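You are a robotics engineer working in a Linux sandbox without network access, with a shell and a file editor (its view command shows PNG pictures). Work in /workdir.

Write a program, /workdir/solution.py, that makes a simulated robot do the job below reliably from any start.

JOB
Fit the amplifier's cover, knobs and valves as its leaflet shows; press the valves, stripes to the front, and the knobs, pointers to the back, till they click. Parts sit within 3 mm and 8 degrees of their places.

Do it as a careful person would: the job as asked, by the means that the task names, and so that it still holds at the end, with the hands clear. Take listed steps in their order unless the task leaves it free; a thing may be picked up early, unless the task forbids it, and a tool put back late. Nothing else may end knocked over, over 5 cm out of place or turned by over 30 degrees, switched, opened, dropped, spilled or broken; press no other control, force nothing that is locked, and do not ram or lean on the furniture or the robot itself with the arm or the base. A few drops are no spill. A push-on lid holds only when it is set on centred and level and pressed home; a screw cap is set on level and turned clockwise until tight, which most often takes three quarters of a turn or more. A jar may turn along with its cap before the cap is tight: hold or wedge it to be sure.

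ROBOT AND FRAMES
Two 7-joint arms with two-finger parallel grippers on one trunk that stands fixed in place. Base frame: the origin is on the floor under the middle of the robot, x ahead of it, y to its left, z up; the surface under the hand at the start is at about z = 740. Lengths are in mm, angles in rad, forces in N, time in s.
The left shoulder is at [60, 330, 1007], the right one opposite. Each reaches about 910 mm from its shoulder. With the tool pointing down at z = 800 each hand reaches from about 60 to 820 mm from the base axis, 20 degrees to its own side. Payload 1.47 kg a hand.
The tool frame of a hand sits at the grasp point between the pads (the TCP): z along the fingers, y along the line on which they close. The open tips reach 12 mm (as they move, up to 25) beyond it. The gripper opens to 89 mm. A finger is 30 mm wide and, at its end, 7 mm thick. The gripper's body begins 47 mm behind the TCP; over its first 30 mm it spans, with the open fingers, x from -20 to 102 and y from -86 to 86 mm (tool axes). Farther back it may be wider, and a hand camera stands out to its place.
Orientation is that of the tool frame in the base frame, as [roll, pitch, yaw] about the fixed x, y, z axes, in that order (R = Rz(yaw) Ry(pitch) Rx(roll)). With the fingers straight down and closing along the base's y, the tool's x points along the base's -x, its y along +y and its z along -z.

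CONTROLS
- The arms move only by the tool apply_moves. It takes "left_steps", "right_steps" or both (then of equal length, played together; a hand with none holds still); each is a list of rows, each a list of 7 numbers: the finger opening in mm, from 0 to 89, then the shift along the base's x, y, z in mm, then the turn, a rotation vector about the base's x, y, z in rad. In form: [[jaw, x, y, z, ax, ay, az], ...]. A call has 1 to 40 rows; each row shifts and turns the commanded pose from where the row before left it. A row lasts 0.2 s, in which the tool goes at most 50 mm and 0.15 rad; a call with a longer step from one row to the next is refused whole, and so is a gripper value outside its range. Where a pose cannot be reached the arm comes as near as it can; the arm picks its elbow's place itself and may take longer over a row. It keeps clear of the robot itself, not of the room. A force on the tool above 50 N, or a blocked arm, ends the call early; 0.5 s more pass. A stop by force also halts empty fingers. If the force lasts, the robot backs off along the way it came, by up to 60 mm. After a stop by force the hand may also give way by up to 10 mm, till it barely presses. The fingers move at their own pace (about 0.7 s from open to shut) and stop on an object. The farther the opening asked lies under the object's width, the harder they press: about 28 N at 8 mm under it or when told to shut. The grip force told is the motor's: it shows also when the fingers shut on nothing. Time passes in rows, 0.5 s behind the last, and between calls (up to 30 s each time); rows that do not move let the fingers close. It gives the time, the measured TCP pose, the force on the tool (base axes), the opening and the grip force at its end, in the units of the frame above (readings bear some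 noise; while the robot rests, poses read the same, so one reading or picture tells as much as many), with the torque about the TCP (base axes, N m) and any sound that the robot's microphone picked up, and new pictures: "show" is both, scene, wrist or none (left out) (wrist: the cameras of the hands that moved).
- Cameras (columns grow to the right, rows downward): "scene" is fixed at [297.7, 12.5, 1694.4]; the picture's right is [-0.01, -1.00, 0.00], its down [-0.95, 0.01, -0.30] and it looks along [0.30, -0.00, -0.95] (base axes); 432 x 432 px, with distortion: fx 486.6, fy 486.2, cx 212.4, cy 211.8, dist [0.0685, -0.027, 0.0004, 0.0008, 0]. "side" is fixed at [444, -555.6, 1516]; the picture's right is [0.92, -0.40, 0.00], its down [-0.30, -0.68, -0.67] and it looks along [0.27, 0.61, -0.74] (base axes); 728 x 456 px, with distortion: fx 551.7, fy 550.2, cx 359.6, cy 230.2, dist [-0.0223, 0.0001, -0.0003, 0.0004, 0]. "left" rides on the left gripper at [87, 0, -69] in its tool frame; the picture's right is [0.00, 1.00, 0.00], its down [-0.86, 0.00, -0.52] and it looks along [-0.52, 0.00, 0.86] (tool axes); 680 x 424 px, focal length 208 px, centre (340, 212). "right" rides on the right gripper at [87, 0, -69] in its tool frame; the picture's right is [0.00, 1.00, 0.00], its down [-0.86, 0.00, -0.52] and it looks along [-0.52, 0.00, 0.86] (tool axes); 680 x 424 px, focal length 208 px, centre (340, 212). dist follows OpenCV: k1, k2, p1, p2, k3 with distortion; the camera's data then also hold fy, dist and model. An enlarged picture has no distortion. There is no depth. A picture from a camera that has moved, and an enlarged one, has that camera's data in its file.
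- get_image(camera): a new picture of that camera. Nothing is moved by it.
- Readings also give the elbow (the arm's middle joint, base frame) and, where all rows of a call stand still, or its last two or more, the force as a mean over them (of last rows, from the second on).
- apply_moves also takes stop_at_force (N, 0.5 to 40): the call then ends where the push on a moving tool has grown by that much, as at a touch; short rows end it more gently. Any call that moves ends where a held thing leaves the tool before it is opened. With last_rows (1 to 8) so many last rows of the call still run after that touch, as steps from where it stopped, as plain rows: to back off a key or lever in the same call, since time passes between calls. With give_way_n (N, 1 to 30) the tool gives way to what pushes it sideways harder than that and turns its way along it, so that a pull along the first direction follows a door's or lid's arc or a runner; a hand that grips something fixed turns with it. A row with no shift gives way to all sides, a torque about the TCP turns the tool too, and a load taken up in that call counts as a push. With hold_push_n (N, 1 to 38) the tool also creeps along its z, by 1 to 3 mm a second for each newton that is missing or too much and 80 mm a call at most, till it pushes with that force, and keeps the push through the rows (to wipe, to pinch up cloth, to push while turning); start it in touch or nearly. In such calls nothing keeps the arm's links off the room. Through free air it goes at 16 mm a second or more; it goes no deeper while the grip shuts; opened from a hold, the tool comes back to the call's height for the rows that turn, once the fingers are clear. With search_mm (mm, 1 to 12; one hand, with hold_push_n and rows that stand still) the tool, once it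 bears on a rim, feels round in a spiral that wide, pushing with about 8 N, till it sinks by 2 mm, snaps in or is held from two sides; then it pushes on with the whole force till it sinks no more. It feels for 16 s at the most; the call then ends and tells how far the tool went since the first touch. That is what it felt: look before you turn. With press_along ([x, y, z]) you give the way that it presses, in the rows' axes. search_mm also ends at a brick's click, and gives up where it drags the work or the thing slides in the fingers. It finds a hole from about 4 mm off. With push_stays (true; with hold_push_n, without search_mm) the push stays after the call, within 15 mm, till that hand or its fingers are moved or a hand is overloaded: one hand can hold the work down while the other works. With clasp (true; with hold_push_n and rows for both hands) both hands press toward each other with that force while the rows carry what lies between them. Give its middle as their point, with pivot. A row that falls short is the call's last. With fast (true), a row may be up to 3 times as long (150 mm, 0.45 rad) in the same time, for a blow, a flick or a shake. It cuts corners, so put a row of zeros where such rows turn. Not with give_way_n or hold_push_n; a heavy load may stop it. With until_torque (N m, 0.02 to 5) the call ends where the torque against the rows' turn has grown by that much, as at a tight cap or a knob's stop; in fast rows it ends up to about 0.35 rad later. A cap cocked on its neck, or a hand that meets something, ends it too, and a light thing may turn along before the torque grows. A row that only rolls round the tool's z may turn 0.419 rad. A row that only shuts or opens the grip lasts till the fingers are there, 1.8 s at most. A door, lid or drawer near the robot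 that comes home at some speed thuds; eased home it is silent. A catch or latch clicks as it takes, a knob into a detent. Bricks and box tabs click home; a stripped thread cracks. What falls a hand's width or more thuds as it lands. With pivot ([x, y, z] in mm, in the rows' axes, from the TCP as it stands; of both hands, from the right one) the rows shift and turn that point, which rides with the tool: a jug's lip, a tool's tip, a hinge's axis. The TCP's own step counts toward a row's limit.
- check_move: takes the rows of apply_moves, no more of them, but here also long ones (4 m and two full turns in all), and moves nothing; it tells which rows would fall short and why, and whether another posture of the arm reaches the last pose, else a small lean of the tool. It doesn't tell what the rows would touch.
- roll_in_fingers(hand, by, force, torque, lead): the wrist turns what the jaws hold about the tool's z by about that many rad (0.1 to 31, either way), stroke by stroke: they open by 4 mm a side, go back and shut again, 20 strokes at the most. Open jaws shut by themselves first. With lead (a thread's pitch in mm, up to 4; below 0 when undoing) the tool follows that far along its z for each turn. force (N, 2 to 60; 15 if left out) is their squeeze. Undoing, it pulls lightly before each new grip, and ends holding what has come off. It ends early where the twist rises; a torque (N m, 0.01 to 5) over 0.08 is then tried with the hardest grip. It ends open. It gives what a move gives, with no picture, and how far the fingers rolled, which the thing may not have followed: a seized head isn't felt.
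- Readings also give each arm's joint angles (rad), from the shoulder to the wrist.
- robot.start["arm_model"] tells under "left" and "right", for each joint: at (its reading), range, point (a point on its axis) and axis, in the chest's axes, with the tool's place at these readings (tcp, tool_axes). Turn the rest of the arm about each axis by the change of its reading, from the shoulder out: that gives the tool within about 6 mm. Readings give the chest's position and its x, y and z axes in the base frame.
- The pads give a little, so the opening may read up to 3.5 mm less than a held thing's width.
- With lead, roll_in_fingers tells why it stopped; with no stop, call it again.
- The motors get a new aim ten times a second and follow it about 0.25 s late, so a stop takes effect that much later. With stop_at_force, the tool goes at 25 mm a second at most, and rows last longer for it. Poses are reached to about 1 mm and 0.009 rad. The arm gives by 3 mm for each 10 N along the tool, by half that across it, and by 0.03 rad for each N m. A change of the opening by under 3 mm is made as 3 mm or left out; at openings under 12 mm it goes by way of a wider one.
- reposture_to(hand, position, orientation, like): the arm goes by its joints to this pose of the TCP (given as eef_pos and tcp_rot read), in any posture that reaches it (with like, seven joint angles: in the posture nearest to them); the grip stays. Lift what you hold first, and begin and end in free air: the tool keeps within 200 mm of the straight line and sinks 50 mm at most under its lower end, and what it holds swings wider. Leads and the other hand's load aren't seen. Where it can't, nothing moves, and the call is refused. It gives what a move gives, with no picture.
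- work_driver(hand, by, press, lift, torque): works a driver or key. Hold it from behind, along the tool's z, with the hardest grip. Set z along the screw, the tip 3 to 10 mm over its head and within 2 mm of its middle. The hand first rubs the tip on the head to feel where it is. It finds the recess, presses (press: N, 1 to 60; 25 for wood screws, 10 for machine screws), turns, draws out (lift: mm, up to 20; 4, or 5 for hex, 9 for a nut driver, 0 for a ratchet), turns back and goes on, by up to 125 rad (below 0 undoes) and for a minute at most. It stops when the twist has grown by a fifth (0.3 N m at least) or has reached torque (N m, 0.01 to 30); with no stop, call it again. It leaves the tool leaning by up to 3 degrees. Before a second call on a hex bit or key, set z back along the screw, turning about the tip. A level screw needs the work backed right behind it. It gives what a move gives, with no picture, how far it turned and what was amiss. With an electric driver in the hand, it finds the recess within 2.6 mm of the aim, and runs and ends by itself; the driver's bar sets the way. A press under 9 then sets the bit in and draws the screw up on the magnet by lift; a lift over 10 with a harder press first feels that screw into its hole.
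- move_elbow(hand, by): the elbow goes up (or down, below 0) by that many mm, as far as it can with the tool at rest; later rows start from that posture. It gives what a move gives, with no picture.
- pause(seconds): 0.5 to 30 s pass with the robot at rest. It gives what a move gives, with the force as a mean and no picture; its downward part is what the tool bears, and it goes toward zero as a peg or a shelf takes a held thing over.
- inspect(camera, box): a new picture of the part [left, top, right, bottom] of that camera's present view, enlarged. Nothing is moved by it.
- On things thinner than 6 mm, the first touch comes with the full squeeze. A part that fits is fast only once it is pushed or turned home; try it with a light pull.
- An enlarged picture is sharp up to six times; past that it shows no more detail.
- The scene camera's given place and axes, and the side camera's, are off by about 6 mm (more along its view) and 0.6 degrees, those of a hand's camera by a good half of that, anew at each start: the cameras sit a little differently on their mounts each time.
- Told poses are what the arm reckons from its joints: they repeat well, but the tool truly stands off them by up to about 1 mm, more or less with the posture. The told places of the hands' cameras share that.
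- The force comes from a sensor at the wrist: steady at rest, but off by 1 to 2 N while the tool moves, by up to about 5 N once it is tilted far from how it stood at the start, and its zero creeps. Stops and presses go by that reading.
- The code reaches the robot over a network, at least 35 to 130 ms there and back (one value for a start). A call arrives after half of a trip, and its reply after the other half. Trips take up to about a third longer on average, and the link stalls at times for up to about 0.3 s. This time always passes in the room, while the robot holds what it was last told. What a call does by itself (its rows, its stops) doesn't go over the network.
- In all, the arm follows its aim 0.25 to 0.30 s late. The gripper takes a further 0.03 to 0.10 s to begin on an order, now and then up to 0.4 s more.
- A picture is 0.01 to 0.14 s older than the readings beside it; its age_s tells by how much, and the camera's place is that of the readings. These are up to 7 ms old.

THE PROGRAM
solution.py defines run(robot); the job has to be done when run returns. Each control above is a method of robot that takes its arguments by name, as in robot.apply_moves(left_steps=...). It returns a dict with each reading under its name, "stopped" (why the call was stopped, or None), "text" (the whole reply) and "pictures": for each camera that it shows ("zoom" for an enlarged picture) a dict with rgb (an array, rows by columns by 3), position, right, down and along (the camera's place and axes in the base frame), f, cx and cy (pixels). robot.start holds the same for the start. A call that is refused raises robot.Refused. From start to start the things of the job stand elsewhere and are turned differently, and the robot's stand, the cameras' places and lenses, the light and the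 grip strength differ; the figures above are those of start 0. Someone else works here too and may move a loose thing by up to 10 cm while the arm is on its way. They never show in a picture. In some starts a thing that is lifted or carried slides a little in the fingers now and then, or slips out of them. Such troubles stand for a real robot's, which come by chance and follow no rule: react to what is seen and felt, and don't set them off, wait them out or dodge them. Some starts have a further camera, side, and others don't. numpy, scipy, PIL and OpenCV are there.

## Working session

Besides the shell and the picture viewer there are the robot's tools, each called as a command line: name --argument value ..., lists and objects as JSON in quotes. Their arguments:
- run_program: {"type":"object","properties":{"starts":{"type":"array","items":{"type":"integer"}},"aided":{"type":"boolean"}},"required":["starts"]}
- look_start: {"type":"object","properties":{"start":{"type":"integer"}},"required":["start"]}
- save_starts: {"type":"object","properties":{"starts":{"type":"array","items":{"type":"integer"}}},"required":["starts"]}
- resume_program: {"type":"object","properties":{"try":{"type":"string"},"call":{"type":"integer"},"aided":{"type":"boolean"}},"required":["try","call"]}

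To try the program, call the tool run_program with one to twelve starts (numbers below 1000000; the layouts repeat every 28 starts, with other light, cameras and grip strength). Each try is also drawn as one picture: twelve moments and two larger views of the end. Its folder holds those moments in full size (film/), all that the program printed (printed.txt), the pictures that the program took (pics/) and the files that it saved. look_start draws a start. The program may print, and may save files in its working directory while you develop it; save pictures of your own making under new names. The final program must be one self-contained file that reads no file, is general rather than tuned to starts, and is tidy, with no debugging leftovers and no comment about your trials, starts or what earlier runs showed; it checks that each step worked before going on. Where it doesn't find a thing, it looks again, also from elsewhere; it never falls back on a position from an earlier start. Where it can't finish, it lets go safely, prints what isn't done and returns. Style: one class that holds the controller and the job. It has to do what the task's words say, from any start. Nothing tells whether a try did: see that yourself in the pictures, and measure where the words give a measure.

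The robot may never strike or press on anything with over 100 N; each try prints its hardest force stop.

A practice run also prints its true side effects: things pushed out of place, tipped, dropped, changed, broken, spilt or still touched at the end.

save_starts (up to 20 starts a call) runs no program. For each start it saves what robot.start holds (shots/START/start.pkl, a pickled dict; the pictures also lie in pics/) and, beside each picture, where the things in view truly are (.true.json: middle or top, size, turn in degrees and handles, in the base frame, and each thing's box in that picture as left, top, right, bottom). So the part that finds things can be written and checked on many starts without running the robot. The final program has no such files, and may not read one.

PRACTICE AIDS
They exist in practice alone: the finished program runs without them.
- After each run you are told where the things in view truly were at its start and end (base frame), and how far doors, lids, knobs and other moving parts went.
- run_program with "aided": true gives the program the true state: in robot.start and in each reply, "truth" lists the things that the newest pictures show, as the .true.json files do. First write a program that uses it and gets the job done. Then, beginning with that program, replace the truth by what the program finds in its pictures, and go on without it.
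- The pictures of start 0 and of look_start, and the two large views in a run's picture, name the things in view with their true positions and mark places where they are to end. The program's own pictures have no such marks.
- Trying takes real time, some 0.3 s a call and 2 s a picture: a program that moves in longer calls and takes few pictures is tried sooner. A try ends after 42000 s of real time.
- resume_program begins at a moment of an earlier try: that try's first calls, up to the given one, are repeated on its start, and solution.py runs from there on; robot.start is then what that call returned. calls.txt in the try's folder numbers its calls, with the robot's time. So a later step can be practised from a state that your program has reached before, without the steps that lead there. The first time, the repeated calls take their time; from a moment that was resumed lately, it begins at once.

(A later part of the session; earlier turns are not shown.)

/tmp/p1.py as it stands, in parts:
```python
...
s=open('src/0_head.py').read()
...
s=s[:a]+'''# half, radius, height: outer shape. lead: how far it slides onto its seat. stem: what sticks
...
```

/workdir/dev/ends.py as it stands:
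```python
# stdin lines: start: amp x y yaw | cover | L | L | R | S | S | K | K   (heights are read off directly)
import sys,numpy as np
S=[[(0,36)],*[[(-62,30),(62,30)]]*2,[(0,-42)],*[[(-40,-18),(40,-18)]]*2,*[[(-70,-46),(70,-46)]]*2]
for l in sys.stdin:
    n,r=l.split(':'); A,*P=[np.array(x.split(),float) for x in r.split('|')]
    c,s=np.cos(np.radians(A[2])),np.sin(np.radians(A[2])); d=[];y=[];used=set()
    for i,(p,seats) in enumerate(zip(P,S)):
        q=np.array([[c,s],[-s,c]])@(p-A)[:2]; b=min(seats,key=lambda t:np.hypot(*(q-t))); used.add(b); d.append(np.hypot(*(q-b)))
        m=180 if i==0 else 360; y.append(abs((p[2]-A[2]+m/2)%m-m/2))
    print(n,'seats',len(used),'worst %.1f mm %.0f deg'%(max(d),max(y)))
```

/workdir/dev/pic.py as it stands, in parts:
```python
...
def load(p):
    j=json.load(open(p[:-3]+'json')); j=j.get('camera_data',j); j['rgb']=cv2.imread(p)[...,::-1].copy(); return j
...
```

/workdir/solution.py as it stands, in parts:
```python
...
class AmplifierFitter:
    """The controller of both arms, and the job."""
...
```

run_program --starts '[152,164,165,166,167,168,169,170,171,172,173,174]'

```text
start 152: the program ran to its end; ended at 655 s after 444 calls; force stops 0; side effects: none; picture: runs/037_start152/film.png
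truly, at the start (base frame, mm): valve amplifier middle [691.0, 296.0, 783.0], turned 70.0 degrees; transformer cover middle [480.0, 107.0, 763.0], turned -81.0 degrees; large valve middle [626.0, 466.0, 790.0], turned -45.0 degrees; large valve middle [476.0, 452.0, 790.0], turned -140.0 degrees; rectifier valve middle [551.0, 459.0, 782.0], turned -115.0 degrees; small valve middle [537.0, 212.0, 777.0], turned -44.0 degrees; small valve middle [478.0, 216.0, 777.0], turned -129.0 degrees; control knob middle [697.0, 52.0, 749.0], turned -121.0 degrees; control knob middle [649.0, 137.0, 749.0], turned -60.0 degrees; gauze panel middle [562.0, -50.0, 787.0], turned -90.0 degrees; gauze panel middle [604.0, -50.0, 787.0], turned -90.0 degrees; short valve holder middle [507.0, 214.0, 748.0], turned -94.0 degrees; gauze panel middle [646.0, -50.0, 787.0], turned -90.0 degrees; thumb nut middle [519.0, -170.0, 748.0], turned -90.0 degrees; panel holder middle [625.0, -50.0, 748.0], turned -90.0 degrees; long valve holder middle [551.0, 459.0, 748.0], turned -85.0 degrees
truly, at the end (base frame, mm): valve amplifier middle [691.0, 296.0, 783.0], turned 70.0 degrees; transformer cover middle [657.0, 309.0, 807.0], turned -110.0 degrees; large valve middle [683.0, 365.0, 829.0], turned 70.0 degrees; large valve middle [641.0, 248.0, 829.0], turned 70.0 degrees; rectifier valve middle [730.0, 282.0, 821.0], turned 70.0 degrees; small valve middle [694.0, 252.0, 817.0], turned 71.0 degrees; small valve middle [721.0, 328.0, 817.0], turned 71.0 degrees; control knob middle [710.0, 215.0, 793.0], turned 70.0 degrees; control knob middle [758.0, 346.0, 793.0], turned 70.0 degrees; long valve holder middle [551.0, 459.0, 748.0], turned -85.0 degrees; thumb nut middle [519.0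, -240.0, 748.0], turned -90.0 degrees; short valve holder middle [507.0, 214.0, 748.0], turned -94.0 degrees
The amplifier is complete.

start 164: the program ran to its end; ended at 836 s after 530 calls; force stops 0; side effects: none; picture: runs/037_start164/film.png
truly, at the start (base frame, mm): valve amplifier middle [668.0, -21.0, 783.0], turned 11.0 degrees; transformer cover middle [442.0, -70.0, 763.0], turned -44.0 degrees; large valve middle [743.0, 166.0, 790.0], turned -40.0 degrees; large valve middle [595.0, 140.0, 790.0], turned -135.0 degrees; rectifier valve middle [669.0, 153.0, 782.0], turned -110.0 degrees; small valve middle [653.0, -144.0, 777.0], turned -31.0 degrees; small valve middle [594.0, -152.0, 777.0], turned -116.0 degrees; control knob middle [617.0, -223.0, 749.0], turned -130.0 degrees; control knob middle [471.0, -220.0, 749.0], turned -8.0 degrees; long valve holder middle [669.0, 153.0, 748.0], turned -80.0 degrees; gauze panel middle [562.0, -350.0, 787.0], turned -90.0 degrees; gauze panel middle [604.0, -350.0, 787.0], turned -90.0 degrees; short valve holder middle [624.0, -148.0, 748.0], turned -81.0 degrees
truly, at the end (base frame, mm): valve amplifier middle [668.0, -21.0, 783.0], turned 11.0 degrees; transformer cover middle [661.0, 15.0, 807.0], turned 12.0 degrees; large valve middle [723.0, 21.0, 829.0], turned 11.0 degrees; large valve middle [601.0, -4.0, 829.0], turned 12.0 degrees; rectifier valve middle [676.0, -62.0, 821.0], turned 11.0 degrees; small valve middle [632.0, -46.0, 817.0], turned 12.0 degrees; small valve middle [711.0, -30.0, 817.0], turned 12.0 degrees; control knob middle [746.0, -52.0, 793.0], turned 11.0 degrees; control knob middle [608.0, -80.0, 793.0], turned 12.0 degrees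; thumb nut middle [519.0, -470.0, 748.0], turned -90.0 degrees; thumb nut middle [519.0, -540.0, 748.0], turned -90.0 degrees; gauze panel middle [562.0, -350.0, 787.0], turned -90.0 degrees; gauze panel middle [604.0, -350.0, 787.0], turned -90.0 degrees; cheese safe frame middle [628.0, -505.0, 797.0], turned -90.0 degrees; gauze panel middle [646.0, -350.0, 787.0], turned -90.0 degrees; panel holder middle [625.0, -350.0, 748.0], turned -90.0 degrees
Interrupted: a knob isn't where it was seen.
The amplifier is complete.

start 165: the program ran to its end; ended at 759 s after 517 calls; force stops 0; side effects: none; picture: runs/037_start165/film.png
truly, at the start (base frame, mm): valve amplifier middle [600.0, 23.0, 783.0], turned -4.0 degrees; transformer cover middle [774.0, -144.0, 763.0], turned 156.0 degrees; large valve middle [617.0, 193.0, 790.0], turned -39.0 degrees; large valve middle [470.0, 164.0, 790.0], turned -134.0 degrees; rectifier valve middle [544.0, 179.0, 782.0], turned -109.0 degrees; small valve middle [624.0, -129.0, 777.0], turned -30.0 degrees; small valve middle [565.0, -139.0, 777.0], turned -115.0 degrees; control knob middle [619.0, -211.0, 749.0], turned -112.0 degrees; control knob middle [502.0, -125.0, 749.0], turned -56.0 degrees; long valve holder middle [544.0, 179.0, 748.0], turned -79.0 degrees; short valve holder middle [594.0, -134.0, 748.0], turned -80.0 degrees; gauze panel middle [562.0, -350.0, 787.0], turned -90.0 degrees; gauze panel middle [604.0, -350.0, 787.0], turned -90.0 degrees
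truly, at the end (base frame, mm): valve amplifier middle [600.0, 23.0, 783.0], turned -4.0 degrees; transformer cover middle [603.0, 59.0, 807.0], turned 176.0 degrees; large valve middle [664.0, 49.0, 829.0], turned -4.0 degrees; large valve middle [541.0, 58.0, 829.0], turned -4.0 degrees; rectifier valve middle [597.0, -18.0, 821.0], turned -4.0 degrees; small valve middle [559.0, 9.0, 817.0], turned -5.0 degrees; small valve middle [639.0, 3.0, 817.0], turned -5.0 degrees; control knob middle [527.0, -17.0, 793.0], turned -1.0 degrees; control knob middle [667.0, -28.0, 793.0], turned -4.0 degrees; thumb nut middle [519.0, -470.0, 748.0], turned -90.0 degrees; thumb nut middle [519.0, -540.0, 748.0], turned -90.0 degrees; gauze panel middle [562.0, -350.0, 787.0], turned -90.0 degrees; gauze panel middle [604.0, -350.0, 787.0], turned -90.0 degrees; cheese safe frame middle [628.0, -505.0, 797.0], turned -90.0 degrees; gauze panel middle [646.0, -350.0, 787.0], turned -90.0 degrees; panel holder middle [625.0, -350.0, 748.0], turned -90.0 degrees
The amplifier is complete.

start 166: the program ran to its end; ended at 681 s after 450 calls; force stops 0; side effects: none; picture: runs/037_start166/film.png
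truly, at the start (base frame, mm): valve amplifier middle [620.0, 48.0, 783.0], turned -158.0 degrees; transformer cover middle [793.0, 51.0, 763.0], turned 1.0 degrees; large valve middle [687.0, 196.0, 790.0], turned -67.0 degrees; large valve middle [544.0, 239.0, 790.0], turned -162.0 degrees; rectifier valve middle [615.0, 217.0, 782.0], turned -137.0 degrees; small valve middle [649.0, -95.0, 777.0], turned -47.0 degrees; small valve middle [589.0, -88.0, 777.0], turned -132.0 degrees; control knob middle [785.0, -48.0, 749.0], turned -127.0 degrees; control knob middle [595.0, -165.0, 749.0], turned -41.0 degrees; gauze panel middle [612.0, -300.0, 787.0], turned -90.0 degrees; short valve holder middle [619.0, -92.0, 748.0], turned -97.0 degrees; gauze panel middle [654.0, -300.0, 787.0], turned -90.0 degrees; long valve holder middle [615.0, 217.0, 748.0], turned -107.0 degrees; gauze panel middle [696.0, -300.0, 787.0], turned -90.0 degrees; panel holder middle [675.0, -300.0, 748.0], turned -90.0 degrees; thumb nut middle [569.0, -420.0, 748.0], turned -90.0 degrees
truly, at the end (base frame, mm): valve amplifier middle [620.0, 48.0, 783.0], turned -158.0 degrees; transformer cover middle [634.0, 14.0, 807.0], turned 22.0 degrees; large valve middle [574.0, -3.0, 829.0], turned -158.0 degrees; large valve middle [689.0, 43.0, 829.0], turned -158.0 degrees; rectifier valve middle [605.0, 87.0, 821.0], turned -158.0 degrees; small valve middle [651.0, 79.0, 817.0], turned -157.0 degrees; small valve middle [576.0, 50.0, 817.0], turned -158.0 degrees; control knob middle [669.0, 116.0, 793.0], turned -159.0 degrees; control knob middle [538.0, 65.0, 793.0], turned -159.0 degrees; thumb nut middle [569.0, -490.0, 748.0], turned -90.0 degrees; thumb nut middle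 [569.0, -420.0, 748.0], turned -90.0 degrees; gauze panel middle [612.0, -300.0, 787.0], turned -90.0 degrees; cheese safe frame middle [678.0, -455.0, 797.0], turned -90.0 degrees; gauze panel middle [654.0, -300.0, 787.0], turned -90.0 degrees
The amplifier is complete.

start 167: the program ran to its end; ended at 706 s after 500 calls; force stops 0; side effects: none; picture: runs/037_start167/film.png
truly, at the start (base frame, mm): valve amplifier middle [676.0, 110.0, 783.0], turned -94.0 degrees; transformer cover middle [741.0, -161.0, 763.0], turned 105.0 degrees; large valve middle [558.0, 174.0, 790.0], turned -55.0 degrees; large valve middle [408.0, 187.0, 790.0], turned -150.0 degrees; rectifier valve middle [483.0, 181.0, 782.0], turned -125.0 degrees; small valve middle [498.0, 77.0, 777.0], turned -9.0 degrees; small valve middle [447.0, 46.0, 777.0], turned -94.0 degrees; control knob middle [721.0, -47.0, 749.0], turned 67.0 degrees; control knob middle [385.0, -11.0, 749.0], turned -51.0 degrees; short valve holder middle [472.0, 61.0, 748.0], turned -59.0 degrees; gauze panel middle [512.0, -250.0, 787.0], turned -90.0 degrees; gauze panel middle [554.0, -250.0, 787.0], turned -90.0 degrees; gauze panel middle [596.0, -250.0, 787.0], turned -90.0 degrees; panel holder middle [575.0, -250.0, 748.0], turned -90.0 degrees; gauze panel middle [638.0, -250.0, 787.0], turned -90.0 degrees; long valve holder middle [483.0, 181.0, 748.0], turned -95.0 degrees
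truly, at the end (base frame, mm): valve amplifier middle [676.0, 110.0, 783.0], turned -94.0 degrees; transformer cover middle [712.0, 108.0, 807.0], turned 87.0 degrees; large valve middle [710.0, 169.0, 829.0], turned -93.0 degrees; large valve middle [702.0, 46.0, 829.0], turned -92.0 degrees; rectifier valve middle [634.0, 113.0, 821.0], turned -94.0 degrees; small valve middle [655.0, 71.0, 817.0], turned -95.0 degrees; small valve middle [661.0, 151.0, 817.0], turned -94.0 degrees; control knob middle [635.0, 183.0, 793.0], turned -94.0 degrees; control knob middle [625.0, 43.0, 793.0], turned -93.0 degrees; thumb nut middle [469.0, -440.0, 748.0], turned -90.0 degrees; thumb nut middle [469.0, -370.0, 748.0], turned -90.0 degrees; cheese safe frame middle [578.0, -405.0, 797.0], turned -90.0 degrees; gauze panel middle [512.0, -250.0, 787.0], turned -90.0 degrees; gauze panel middle [554.0, -250.0, 787.0], turned -90.0 degrees; gauze panel middle [596.0, -250.0, 787.0], turned -90.0 degrees; panel holder middle [575.0, -250.0, 748.0], turned -90.0 degrees
The amplifier is complete.

start 168: the program ran to its end; ended at 707 s after 461 calls; force stops 0; side effects: none; picture: runs/037_start168/film.png
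truly, at the start (base frame, mm): valve amplifier middle [527.0, 3.0, 783.0], turned -144.0 degrees; transformer cover middle [690.0, -32.0, 763.0], turned 81.0 degrees; large valve middle [686.0, 168.0, 790.0], turned -59.0 degrees; large valve middle [538.0, 192.0, 790.0], turned -154.0 degrees; rectifier valve middle [612.0, 180.0, 782.0], turned -129.0 degrees; small valve middle [637.0, -152.0, 777.0], turned -47.0 degrees; small valve middle [577.0, -145.0, 777.0], turned -132.0 degrees; control knob middle [687.0, -224.0, 749.0], turned -139.0 degrees; control knob middle [455.0, -168.0, 749.0], turned 4.0 degrees; thumb nut middle [519.0, -540.0, 748.0], turned -90.0 degrees; thumb nut middle [519.0, -470.0, 748.0], turned -90.0 degrees; long valve holder middle [612.0, 180.0, 748.0], turned -99.0 degrees; cheese safe frame middle [628.0, -505.0, 797.0], turned -90.0 degrees; gauze panel middle [562.0, -350.0, 787.0], turned -90.0 degrees
truly, at the end (base frame, mm): valve amplifier middle [527.0, 3.0, 783.0], turned -144.0 degrees; transformer cover middle [549.0, -26.0, 807.0], turned 36.0 degrees; large valve middle [495.0, -58.0, 829.0], turned -144.0 degrees; large valve middle [595.0, 15.0, 829.0], turned -144.0 degrees; rectifier valve middle [503.0, 36.0, 821.0], turned -145.0 degrees; small valve middle [549.0, 41.0, 817.0], turned -144.0 degrees; small valve middle [484.0, -6.0, 817.0], turned -145.0 degrees; control knob middle [557.0, 81.0, 793.0], turned -146.0 degrees; control knob middle [444.0, -1.0, 793.0], turned -144.0 degrees; thumb nut middle [519.0, -470.0, 748.0], turned -90.0 degrees; thumb nut middle [519.0, -540.0, 748.0], turned -90.0 degrees; gauze panel middle [562.0, -350.0, 787.0], turned -90.0 degrees; gauze panel middle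 [604.0, -350.0, 787.0], turned -90.0 degrees; cheese safe frame middle [628.0, -505.0, 797.0], turned -90.0 degrees; gauze panel middle [646.0, -350.0, 787.0], turned -90.0 degrees; panel holder middle [625.0, -350.0, 748.0], turned -90.0 degrees
The amplifier is complete.

start 169: the program ran to its end; ended at 666 s after 457 calls; force stops 0; side effects: none; picture: runs/037_start169/film.png
truly, at the start (base frame, mm): valve amplifier middle [594.0, -90.0, 783.0], turned 144.0 degrees; transformer cover middle [773.0, -180.0, 763.0], turned 167.0 degrees; large valve middle [708.0, 82.0, 790.0], turned -54.0 degrees; large valve middle [559.0, 91.0, 790.0], turned -149.0 degrees; rectifier valve middle [634.0, 86.0, 782.0], turned -124.0 degrees; small valve middle [593.0, -255.0, 777.0], turned -53.0 degrees; small valve middle [534.0, -241.0, 777.0], turned -138.0 degrees; control knob middle [693.0, -245.0, 749.0], turned -115.0 degrees; control knob middle [465.0, -278.0, 749.0], turned -30.0 degrees; short valve holder middle [563.0, -248.0, 748.0], turned -103.0 degrees; gauze panel middle [562.0, -450.0, 787.0], turned -90.0 degrees; gauze panel middle [604.0, -450.0, 787.0], turned -90.0 degrees; long valve holder middle [634.0, 86.0, 748.0], turned -94.0 degrees; gauze panel middle [646.0, -450.0, 787.0], turned -90.0 degrees; panel holder middle [625.0, -450.0, 748.0], turned -90.0 degrees; gauze panel middle [688.0, -450.0, 787.0], turned -90.0 degrees
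truly, at the end (base frame, mm): valve amplifier middle [594.0, -90.0, 783.0], turned 144.0 degrees; transformer cover middle [572.0, -119.0, 807.0], turned 144.0 degrees; large valve middle [526.0, -77.0, 829.0], turned 144.0 degrees; large valve middle [626.0, -151.0, 829.0], turned 142.0 degrees; rectifier valve middle [618.0, -56.0, 821.0], turned 144.0 degrees; small valve middle [637.0, -99.0, 817.0], turned 144.0 degrees; small valve middle [572.0, -52.0, 817.0], turned 144.0 degrees; control knob middle [677.0, -94.0, 793.0], turned 144.0 degrees; control knob middle [564.0, -12.0, 793.0], turned 144.0 degrees; gauze panel middle [562.0, -450.0, 787.0], turned -90.0 degrees; thumb nut middle [519.0, -570.0, 748.0], turned -90.0 degrees; gauze panel middle [604.0, -450.0, 787.0], turned -90.0 degrees; thumb nut middle [519.0, -640.0, 748.0], turned -90.0 degrees; gauze panel middle [646.0, -450.0, 787.0], turned -90.0 degrees; panel holder middle [625.0, -450.0, 748.0], turned -90.0 degrees; cheese safe frame middle [628.0, -605.0, 797.0], turned -90.0 degrees
The amplifier is complete.

start 170: the program ran to its end; ended at 601 s after 426 calls; force stops 0; side effects: none; picture: runs/037_start170/film.png
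truly, at the start (base frame, mm): valve amplifier middle [521.0, 52.0, 783.0], turned -89.0 degrees; transformer cover middle [713.0, -53.0, 763.0], turned -67.0 degrees; large valve middle [542.0, 243.0, 790.0], turned -41.0 degrees; large valve middle [393.0, 221.0, 790.0], turned -136.0 degrees; rectifier valve middle [467.0, 232.0, 782.0], turned -111.0 degrees; small valve middle [478.0, -85.0, 777.0], turned -44.0 degrees; small valve middle [418.0, -80.0, 777.0], turned -129.0 degrees; control knob middle [560.0, -138.0, 749.0], turned -106.0 degrees; control knob middle [607.0, -150.0, 749.0], turned 11.0 degrees; long valve holder middle [467.0, 232.0, 748.0], turned -81.0 degrees; short valve holder middle [448.0, -83.0, 748.0], turned -94.0 degrees; gauze panel middle [512.0, -300.0, 787.0], turned -90.0 degrees; gauze panel middle [554.0, -300.0, 787.0], turned -90.0 degrees; gauze panel middle [596.0, -300.0, 787.0], turned -90.0 degrees; panel holder middle [575.0, -300.0, 748.0], turned -90.0 degrees; gauze panel middle [638.0, -300.0, 787.0], turned -90.0 degrees
truly, at the end (base frame, mm): valve amplifier middle [521.0, 52.0, 783.0], turned -89.0 degrees; transformer cover middle [557.0, 53.0, 807.0], turned -89.0 degrees; large valve middle [552.0, -9.0, 829.0], turned -88.0 degrees; large valve middle [549.0, 115.0, 829.0], turned -88.0 degrees; rectifier valve middle [478.0, 51.0, 821.0], turned -89.0 degrees; small valve middle [504.0, 11.0, 817.0], turned -89.0 degrees; small valve middle [502.0, 91.0, 817.0], turned -88.0 degrees; control knob middle [473.0, 121.0, 793.0], turned -88.0 degrees; control knob middle [476.0, -19.0, 793.0], turned -88.0 degrees; thumb nut middle [469.0, -490.0, 748.0], turned -90.0 degrees; thumb nut middle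 [469.0, -420.0, 748.0], turned -90.0 degrees; cheese safe frame middle [578.0, -455.0, 797.0], turned -90.0 degrees; gauze panel middle [512.0, -300.0, 787.0], turned -90.0 degrees; gauze panel middle [554.0, -300.0, 787.0], turned -90.0 degrees; gauze panel middle [596.0, -300.0, 787.0], turned -90.0 degrees; long valve holder middle [467.0, 232.0, 748.0], turned -81.0 degrees
The amplifier is complete.

start 171: the program ran to its end; ended at 692 s after 459 calls; force stops 0; side effects: none; picture: runs/037_start171/film.png
truly, at the start (base frame, mm): valve amplifier middle [686.0, 49.0, 783.0], turned -5.0 degrees; transformer cover middle [740.0, -139.0, 763.0], turned -95.0 degrees; large valve middle [805.0, 229.0, 790.0], turned -29.0 degrees; large valve middle [665.0, 175.0, 790.0], turned -124.0 degrees; rectifier valve middle [735.0, 202.0, 782.0], turned -99.0 degrees; small valve middle [626.0, -98.0, 777.0], turned -48.0 degrees; small valve middle [566.0, -91.0, 777.0], turned -133.0 degrees; control knob middle [670.0, -166.0, 749.0], turned -131.0 degrees; control knob middle [592.0, -197.0, 749.0], turned -46.0 degrees; short valve holder middle [596.0, -95.0, 748.0], turned -98.0 degrees; gauze panel middle [612.0, -300.0, 787.0], turned -90.0 degrees; gauze panel middle [654.0, -300.0, 787.0], turned -90.0 degrees; gauze panel middle [696.0, -300.0, 787.0], turned -90.0 degrees; panel holder middle [675.0, -300.0, 748.0], turned -90.0 degrees; long valve holder middle [735.0, 202.0, 748.0], turned -69.0 degrees; gauze panel middle [738.0, -300.0, 787.0], turned -90.0 degrees
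truly, at the end (base frame, mm): valve amplifier middle [686.0, 49.0, 783.0], turned -5.0 degrees; transformer cover middle [690.0, 85.0, 807.0], turned 175.0 degrees; large valve middle [751.0, 73.0, 829.0], turned -5.0 degrees; large valve middle [628.0, 85.0, 829.0], turned -6.0 degrees; rectifier valve middle [683.0, 7.0, 821.0], turned -5.0 degrees; small valve middle [645.0, 35.0, 817.0], turned -4.0 degrees; small valve middle [725.0, 27.0, 817.0], turned -6.0 degrees; control knob middle [752.0, -4.0, 793.0], turned -6.0 degrees; control knob middle [612.0, 10.0, 793.0], turned -7.0 degrees; thumb nut middle [569.0, -490.0, 748.0], turned -90.0 degrees; thumb nut middle [569.0, -420.0, 748.0], turned -90.0 degrees; gauze panel middle [612.0, -300.0, 787.0], turned -90.0 degrees; cheese safe frame middle [678.0, -455.0, 797.0], turned -90.0 degrees; gauze panel middle [654.0, -300.0, 787.0], turned -90.0 degrees
The amplifier is complete.

start 172: the program ran to its end; ended at 704 s after 480 calls; force stops 0; side effects: none; picture: runs/037_start172/film.png
truly, at the start (base frame, mm): valve amplifier middle [633.0, -1.0, 783.0], turned -106.0 degrees; transformer cover middle [416.0, 21.0, 763.0], turned 139.0 degrees; large valve middle [621.0, 174.0, 790.0], turned -55.0 degrees; large valve middle [472.0, 187.0, 790.0], turned -150.0 degrees; rectifier valve middle [547.0, 181.0, 782.0], turned -125.0 degrees; small valve middle [666.0, -158.0, 777.0], turned -38.0 degrees; small valve middle [606.0, -160.0, 777.0], turned -123.0 degrees; control knob middle [641.0, -242.0, 749.0], turned -151.0 degrees; control knob middle [469.0, -111.0, 749.0], turned 0.0 degrees; thumb nut middle [519.0, -540.0, 748.0], turned -90.0 degrees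; long valve holder middle [547.0, 181.0, 748.0], turned -95.0 degrees; thumb nut middle [519.0, -470.0, 748.0], turned -90.0 degrees; cheese safe frame middle [628.0, -505.0, 797.0], turned -90.0 degrees; gauze panel middle [562.0, -350.0, 787.0], turned -90.0 degrees; gauze panel middle [604.0, -350.0, 787.0], turned -90.0 degrees; gauze panel middle [646.0, -350.0, 787.0], turned -90.0 degrees
truly, at the end (base frame, mm): valve amplifier middle [633.0, -1.0, 783.0], turned -106.0 degrees; transformer cover middle [668.0, -11.0, 807.0], turned 74.0 degrees; large valve middle [679.0, 50.0, 829.0], turned -106.0 degrees; large valve middle [645.0, -69.0, 829.0], turned -105.0 degrees; rectifier valve middle [593.0, 10.0, 821.0], turned -106.0 degrees; small valve middle [605.0, -35.0, 817.0], turned -106.0 degrees; small valve middle [627.0, 42.0, 817.0], turned -105.0 degrees; control knob middle [570.0, -56.0, 793.0], turned -105.0 degrees; control knob middle [608.0, 79.0, 793.0], turned -107.0 degrees; thumb nut middle [519.0, -470.0, 748.0], turned -90.0 degrees; thumb nut middle [519.0, -540.0, 748.0], turned -90.0 degrees; gauze panel middle [562.0, -350.0, 787.0], turned -90.0 degrees; gauze panel middle [604.0, -350.0, 787.0], turned -90.0 degrees; cheese safe frame middle [628.0, -505.0, 797.0], turned -90.0 degrees; gauze panel middle [646.0, -350.0, 787.0], turned -90.0 degrees; panel holder middle [625.0, -350.0, 748.0], turned -90.0 degrees
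The amplifier is complete.

start 173: the program ran to its end; ended at 661 s after 453 calls; force stops 0; side effects: none; picture: runs/037_start173/film.png
truly, at the start (base frame, mm): valve amplifier middle [503.0, 93.0, 783.0], turned 179.0 degrees; transformer cover middle [659.0, 9.0, 763.0], turned 64.0 degrees; large valve middle [685.0, 211.0, 790.0], turned -59.0 degrees; large valve middle [537.0, 236.0, 790.0], turned -154.0 degrees; rectifier valve middle [611.0, 223.0, 782.0], turned -129.0 degrees; small valve middle [493.0, -95.0, 777.0], turned -39.0 degrees; small valve middle [433.0, -96.0, 777.0], turned -124.0 degrees; control knob middle [627.0, -186.0, 749.0], turned -154.0 degrees; control knob middle [595.0, -119.0, 749.0], turned -29.0 degrees; short valve holder middle [463.0, -95.0, 748.0], turned -89.0 degrees; gauze panel middle [512.0, -300.0, 787.0], turned -90.0 degrees; gauze panel middle [554.0, -300.0, 787.0], turned -90.0 degrees; long valve holder middle [611.0, 223.0, 748.0], turned -99.0 degrees; gauze panel middle [596.0, -300.0, 787.0], turned -90.0 degrees; gauze panel middle [638.0, -300.0, 787.0], turned -90.0 degrees; panel holder middle [575.0, -300.0, 748.0], turned -90.0 degrees
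truly, at the end (base frame, mm): valve amplifier middle [503.0, 93.0, 783.0], turned 179.0 degrees; transformer cover middle [502.0, 57.0, 807.0], turned -1.0 degrees; large valve middle [440.0, 64.0, 829.0], turned 179.0 degrees; large valve middle [564.0, 62.0, 829.0], turned -179.0 degrees; rectifier valve middle [504.0, 135.0, 821.0], turned -179.0 degrees; small valve middle [463.0, 111.0, 817.0], turned 179.0 degrees; small valve middle [543.0, 110.0, 817.0], turned -179.0 degrees; control knob middle [574.0, 138.0, 793.0], turned 179.0 degrees; control knob middle [434.0, 140.0, 793.0], turned 179.0 degrees; thumb nut middle [469.0, -490.0, 748.0], turned -90.0 degrees; thumb nut middle [469.0, -420.0, 748.0], turned -90.0 degrees; cheese safe frame middle [578.0, -455.0, 797.0], turned -90.0 degrees; gauze panel middle [512.0, -300.0, 787.0], turned -90.0 degrees; gauze panel middle [554.0, -300.0, 787.0], turned -90.0 degrees; gauze panel middle [596.0, -300.0, 787.0], turned -90.0 degrees; panel holder middle [575.0, -300.0, 748.0], turned -90.0 degrees
The amplifier is complete.

start 174: the program ran to its end; ended at 662 s after 447 calls; force stops 0; side effects: none; picture: runs/037_start174/film.png
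truly, at the start (base frame, mm): valve amplifier middle [443.0, -49.0, 783.0], turned -28.0 degrees; transformer cover middle [648.0, -204.0, 763.0], turned -143.0 degrees; large valve middle [624.0, 95.0, 790.0], turned 121.0 degrees; large valve middle [488.0, 111.0, 790.0], turned 56.0 degrees; rectifier valve middle [556.0, 103.0, 782.0], turned -124.0 degrees; small valve middle [570.0, -200.0, 777.0], turned -40.0 degrees; small valve middle [510.0, -200.0, 777.0], turned -125.0 degrees; control knob middle [675.0, -277.0, 749.0], turned -148.0 degrees; control knob middle [575.0, -284.0, 749.0], turned -53.0 degrees; thumb nut middle [469.0, -590.0, 748.0], turned -90.0 degrees; thumb nut middle [469.0, -520.0, 748.0], turned -90.0 degrees; long valve holder middle [556.0, 103.0, 748.0], turned -94.0 degrees; cheese safe frame middle [578.0, -555.0, 797.0], turned -90.0 degrees; gauze panel middle [512.0, -400.0, 787.0], turned -90.0 degrees; gauze panel middle [554.0, -400.0, 787.0], turned -90.0 degrees; gauze panel middle [596.0, -400.0, 787.0], turned -90.0 degrees
truly, at the end (base frame, mm): valve amplifier middle [443.0, -49.0, 783.0], turned -28.0 degrees; transformer cover middle [461.0, -17.0, 807.0], turned 152.0 degrees; large valve middle [403.0, 7.0, 829.0], turned -28.0 degrees; large valve middle [512.0, -52.0, 829.0], turned -28.0 degrees; rectifier valve middle [424.0, -86.0, 821.0], turned -28.0 degrees; small valve middle [399.0, -46.0, 817.0], turned -28.0 degrees; small valve middle [470.0, -84.0, 817.0], turned -29.0 degrees; control knob middle [483.0, -123.0, 793.0], turned -29.0 degrees; control knob middle [360.0, -57.0, 793.0], turned -28.0 degrees; thumb nut middle [469.0, -520.0, 748.0], turned -90.0 degrees; gauze panel middle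 [512.0, -400.0, 787.0], turned -90.0 degrees; thumb nut middle [469.0, -590.0, 748.0], turned -90.0 degrees; gauze panel middle [554.0, -400.0, 787.0], turned -90.0 degrees; cheese safe frame middle [578.0, -555.0, 797.0], turned -90.0 degrees; gauze panel middle [596.0, -400.0, 787.0], turned -90.0 degrees; panel holder middle [575.0, -400.0, 748.0], turned -90.0 degrees
The amplifier is complete.
```

```bash
cd /workdir && cp solution.py dev/solution_037.py && cp -r src src_v037
python3 dev/ends.py <<'E'
152: 691 296 70|657 309 -110|683 365 70|641 248 70|730 282 70|694 252 71|721 328 71|710 215 70|758 346 70
164: 668 -21 11|661 15 12|723 21 11|601 -4 12|676 -62 11|632 -46 12|711 -30 12|746 -52 11|608 -80 12
165: 600 23 -4|603 59 176|664 49 -4|541 58 -4|597 -18 -4|559 9 -5|639 3 -5|527 -17 -1|667 -28 -4
166: 620 48 -158|634 14 22|574 -3 -158|689 43 -158|605 87 -158|651 79 -157|576 50 -158|669 116 -159|538 65 -159
167: 676 110 -94|712 108 87|710 169 -93|702 46 -92|634 113 -94|655 71 -95|661 151 -94|635 183 -94|625 43 -93
168: 527 3 -144|549 -26 36|495 -58 -144|595 15 -144|503 36 -145|549 41 -144|484 -6 -145|557 81 -146|444 -1 -144
169: 594 -90 144|572 -119 144|526 -77 144|626 -151 142|618 -56 144|637 -99 144|572 -52 144|677 -94 144|564 -12 144
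170: 521 52 -89|557 53 -89|552 -9 -88|549 115 -88|478 51 -89|504 11 -89|502 91 -88|473 121 -88|476 -19 -88
171: 686 49 -5|690 85 175|751 73 -5|628 85 -6|683 7 -5|645 35 -4|725 27 -6|752 -4 -6|612 10 -7
172: 633 -1 -106|668 -11 74|679 50 -106|645 -69 -105|593 10 -106|605 -35 -106|627 42 -105|570 -56 -105|608 79 -107
173: 503 93 179|502 57 -1|440 64 179|564 62 -179|504 135 -179|463 111 179|543 110 -179|574 138 179|434 140 179
174: 443 -49 -28|461 -17 152|403 7 -28|512 -52 -28|424 -86 -28|399 -46 -28|470 -84 -29|483 -123 -29|360 -57 -28
E
sed -n '146,160p' runs/036_start152/calls.txt | tr '\n' ';'
python3 - <<'E'
import pickle
m=pickle.load(open('/workdir/shots/0/start.pkl','rb'))['arm_model']
open('/workdir/solution.py','a').write(f'''

class Resumed:
    def __init__(s,r):
        s.r=r; s.start=dict(r.pause(seconds=0.5)); s.start['arm_model']=r.start.get('arm_model') or {m!r}
        s.start['pictures']={{c:r.get_image(camera=c)['pictures'][c] for c in ('scene','left','right')}}
    def __getattr__(s,n): return getattr(s.r,n)
def run(robot):
    f=AmplifierFitter(Resumed(robot))
    for i in (0,2): f.seats[i].filled=True; f.seats[i].fault=None
    f.run()
''')
E
python3 -m py_compile solution.py
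```

```text
152 seats 8 worst 1.1 mm 1 deg
164 seats 8 worst 1.1 mm 1 deg
165 seats 8 worst 1.2 mm 3 deg
166 seats 8 worst 1.6 mm 1 deg
167 seats 8 worst 0.8 mm 2 deg
168 seats 8 worst 1.2 mm 2 deg
169 seats 8 worst 0.9 mm 2 deg
170 seats 8 worst 1.0 mm 1 deg
171 seats 8 worst 1.4 mm 2 deg
172 seats 8 worst 0.7 mm 1 deg
173 seats 8 worst 0.8 mm 2 deg
174 seats 8 worst 1.1 mm 1 deg
146 227.4 s inspect;147 227.6 s inspect;148 258.6 s apply_moves;149 263.8 s apply_moves;150 263.8 s inspect;151 266.2 s apply_moves;152 268.7 s apply_moves;153 268.8 s inspect;154 271.2 s apply_moves;155 273.6 s apply_moves;156 273.7 s inspect;157 276.1 s apply_moves;158 281.5 s apply_moves;159 282.5 s apply_moves;160 289.5 s apply_moves;
```

resume_program --try "036_start152" --call 160

```text
start 152: the program ran to its end; ended at 916 s after 394 calls; force stops 0; side effects: none; picture: runs/038_start152/film.png
truly, at the start (base frame, mm): valve amplifier middle [691.0, 296.0, 783.0], turned 70.0 degrees; transformer cover middle [480.0, 107.0, 763.0], turned -81.0 degrees; large valve middle [626.0, 466.0, 790.0], turned -45.0 degrees; large valve middle [476.0, 452.0, 790.0], turned -140.0 degrees; rectifier valve middle [551.0, 459.0, 782.0], turned -115.0 degrees; small valve middle [537.0, 212.0, 777.0], turned -44.0 degrees; small valve middle [478.0, 216.0, 777.0], turned -129.0 degrees; control knob middle [697.0, 52.0, 749.0], turned -121.0 degrees; control knob middle [649.0, 137.0, 749.0], turned -60.0 degrees; gauze panel middle [562.0, -50.0, 787.0], turned -90.0 degrees; gauze panel middle [604.0, -50.0, 787.0], turned -90.0 degrees; short valve holder middle [507.0, 214.0, 748.0], turned -94.0 degrees; gauze panel middle [646.0, -50.0, 787.0],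 turned -90.0 degrees; thumb nut middle [519.0, -170.0, 748.0], turned -90.0 degrees; panel holder middle [625.0, -50.0, 748.0], turned -90.0 degrees; long valve holder middle [551.0, 459.0, 748.0], turned -85.0 degrees
truly, at the end (base frame, mm): valve amplifier middle [691.0, 296.0, 783.0], turned 70.0 degrees; transformer cover middle [657.0, 309.0, 807.0], turned -110.0 degrees; large valve middle [683.0, 365.0, 829.0], turned 70.0 degrees; large valve middle [641.0, 248.0, 829.0], turned 71.0 degrees; rectifier valve middle [730.0, 282.0, 821.0], turned 70.0 degrees; small valve middle [721.0, 328.0, 817.0], turned 70.0 degrees; small valve middle [694.0, 253.0, 817.0], turned 71.0 degrees; control knob middle [710.0, 215.0, 793.0], turned 70.0 degrees; control knob middle [758.0, 346.0, 793.0], turned 70.0 degrees; long valve holder middle [551.0, 459.0, 748.0], turned -85.0 degrees; thumb nut middle [519.0, -240.0, 748.0], turned -90.0 degrees; short valve holder middle [507.0, 214.0, 748.0], turned -94.0 degrees
The amplifier is complete.
```

```bash
cd /workdir && cp dev/solution_037.py solution.py && cmp solution.py runs/037_start174/solution.py && echo "identical to the tried file" && python3 -m py_compile solution.py && grep -c '^class ' solution.py && grep -n -E '\bopen\(|pickle|truth|imread|imwrite|print\(|^import|^from' solution.py
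```

```text
identical to the tried file
1
12:import contextlib
13:import itertools
14:from types import SimpleNamespace as Record
16:import cv2
17:import numpy as np
18:from scipy.spatial.transform import Rotation
1577:            print(f"Interrupted: {mishap}.")
1599:        print("Not done: " + "; ".join(faults) + "." if faults else "The amplifier is complete.")
```

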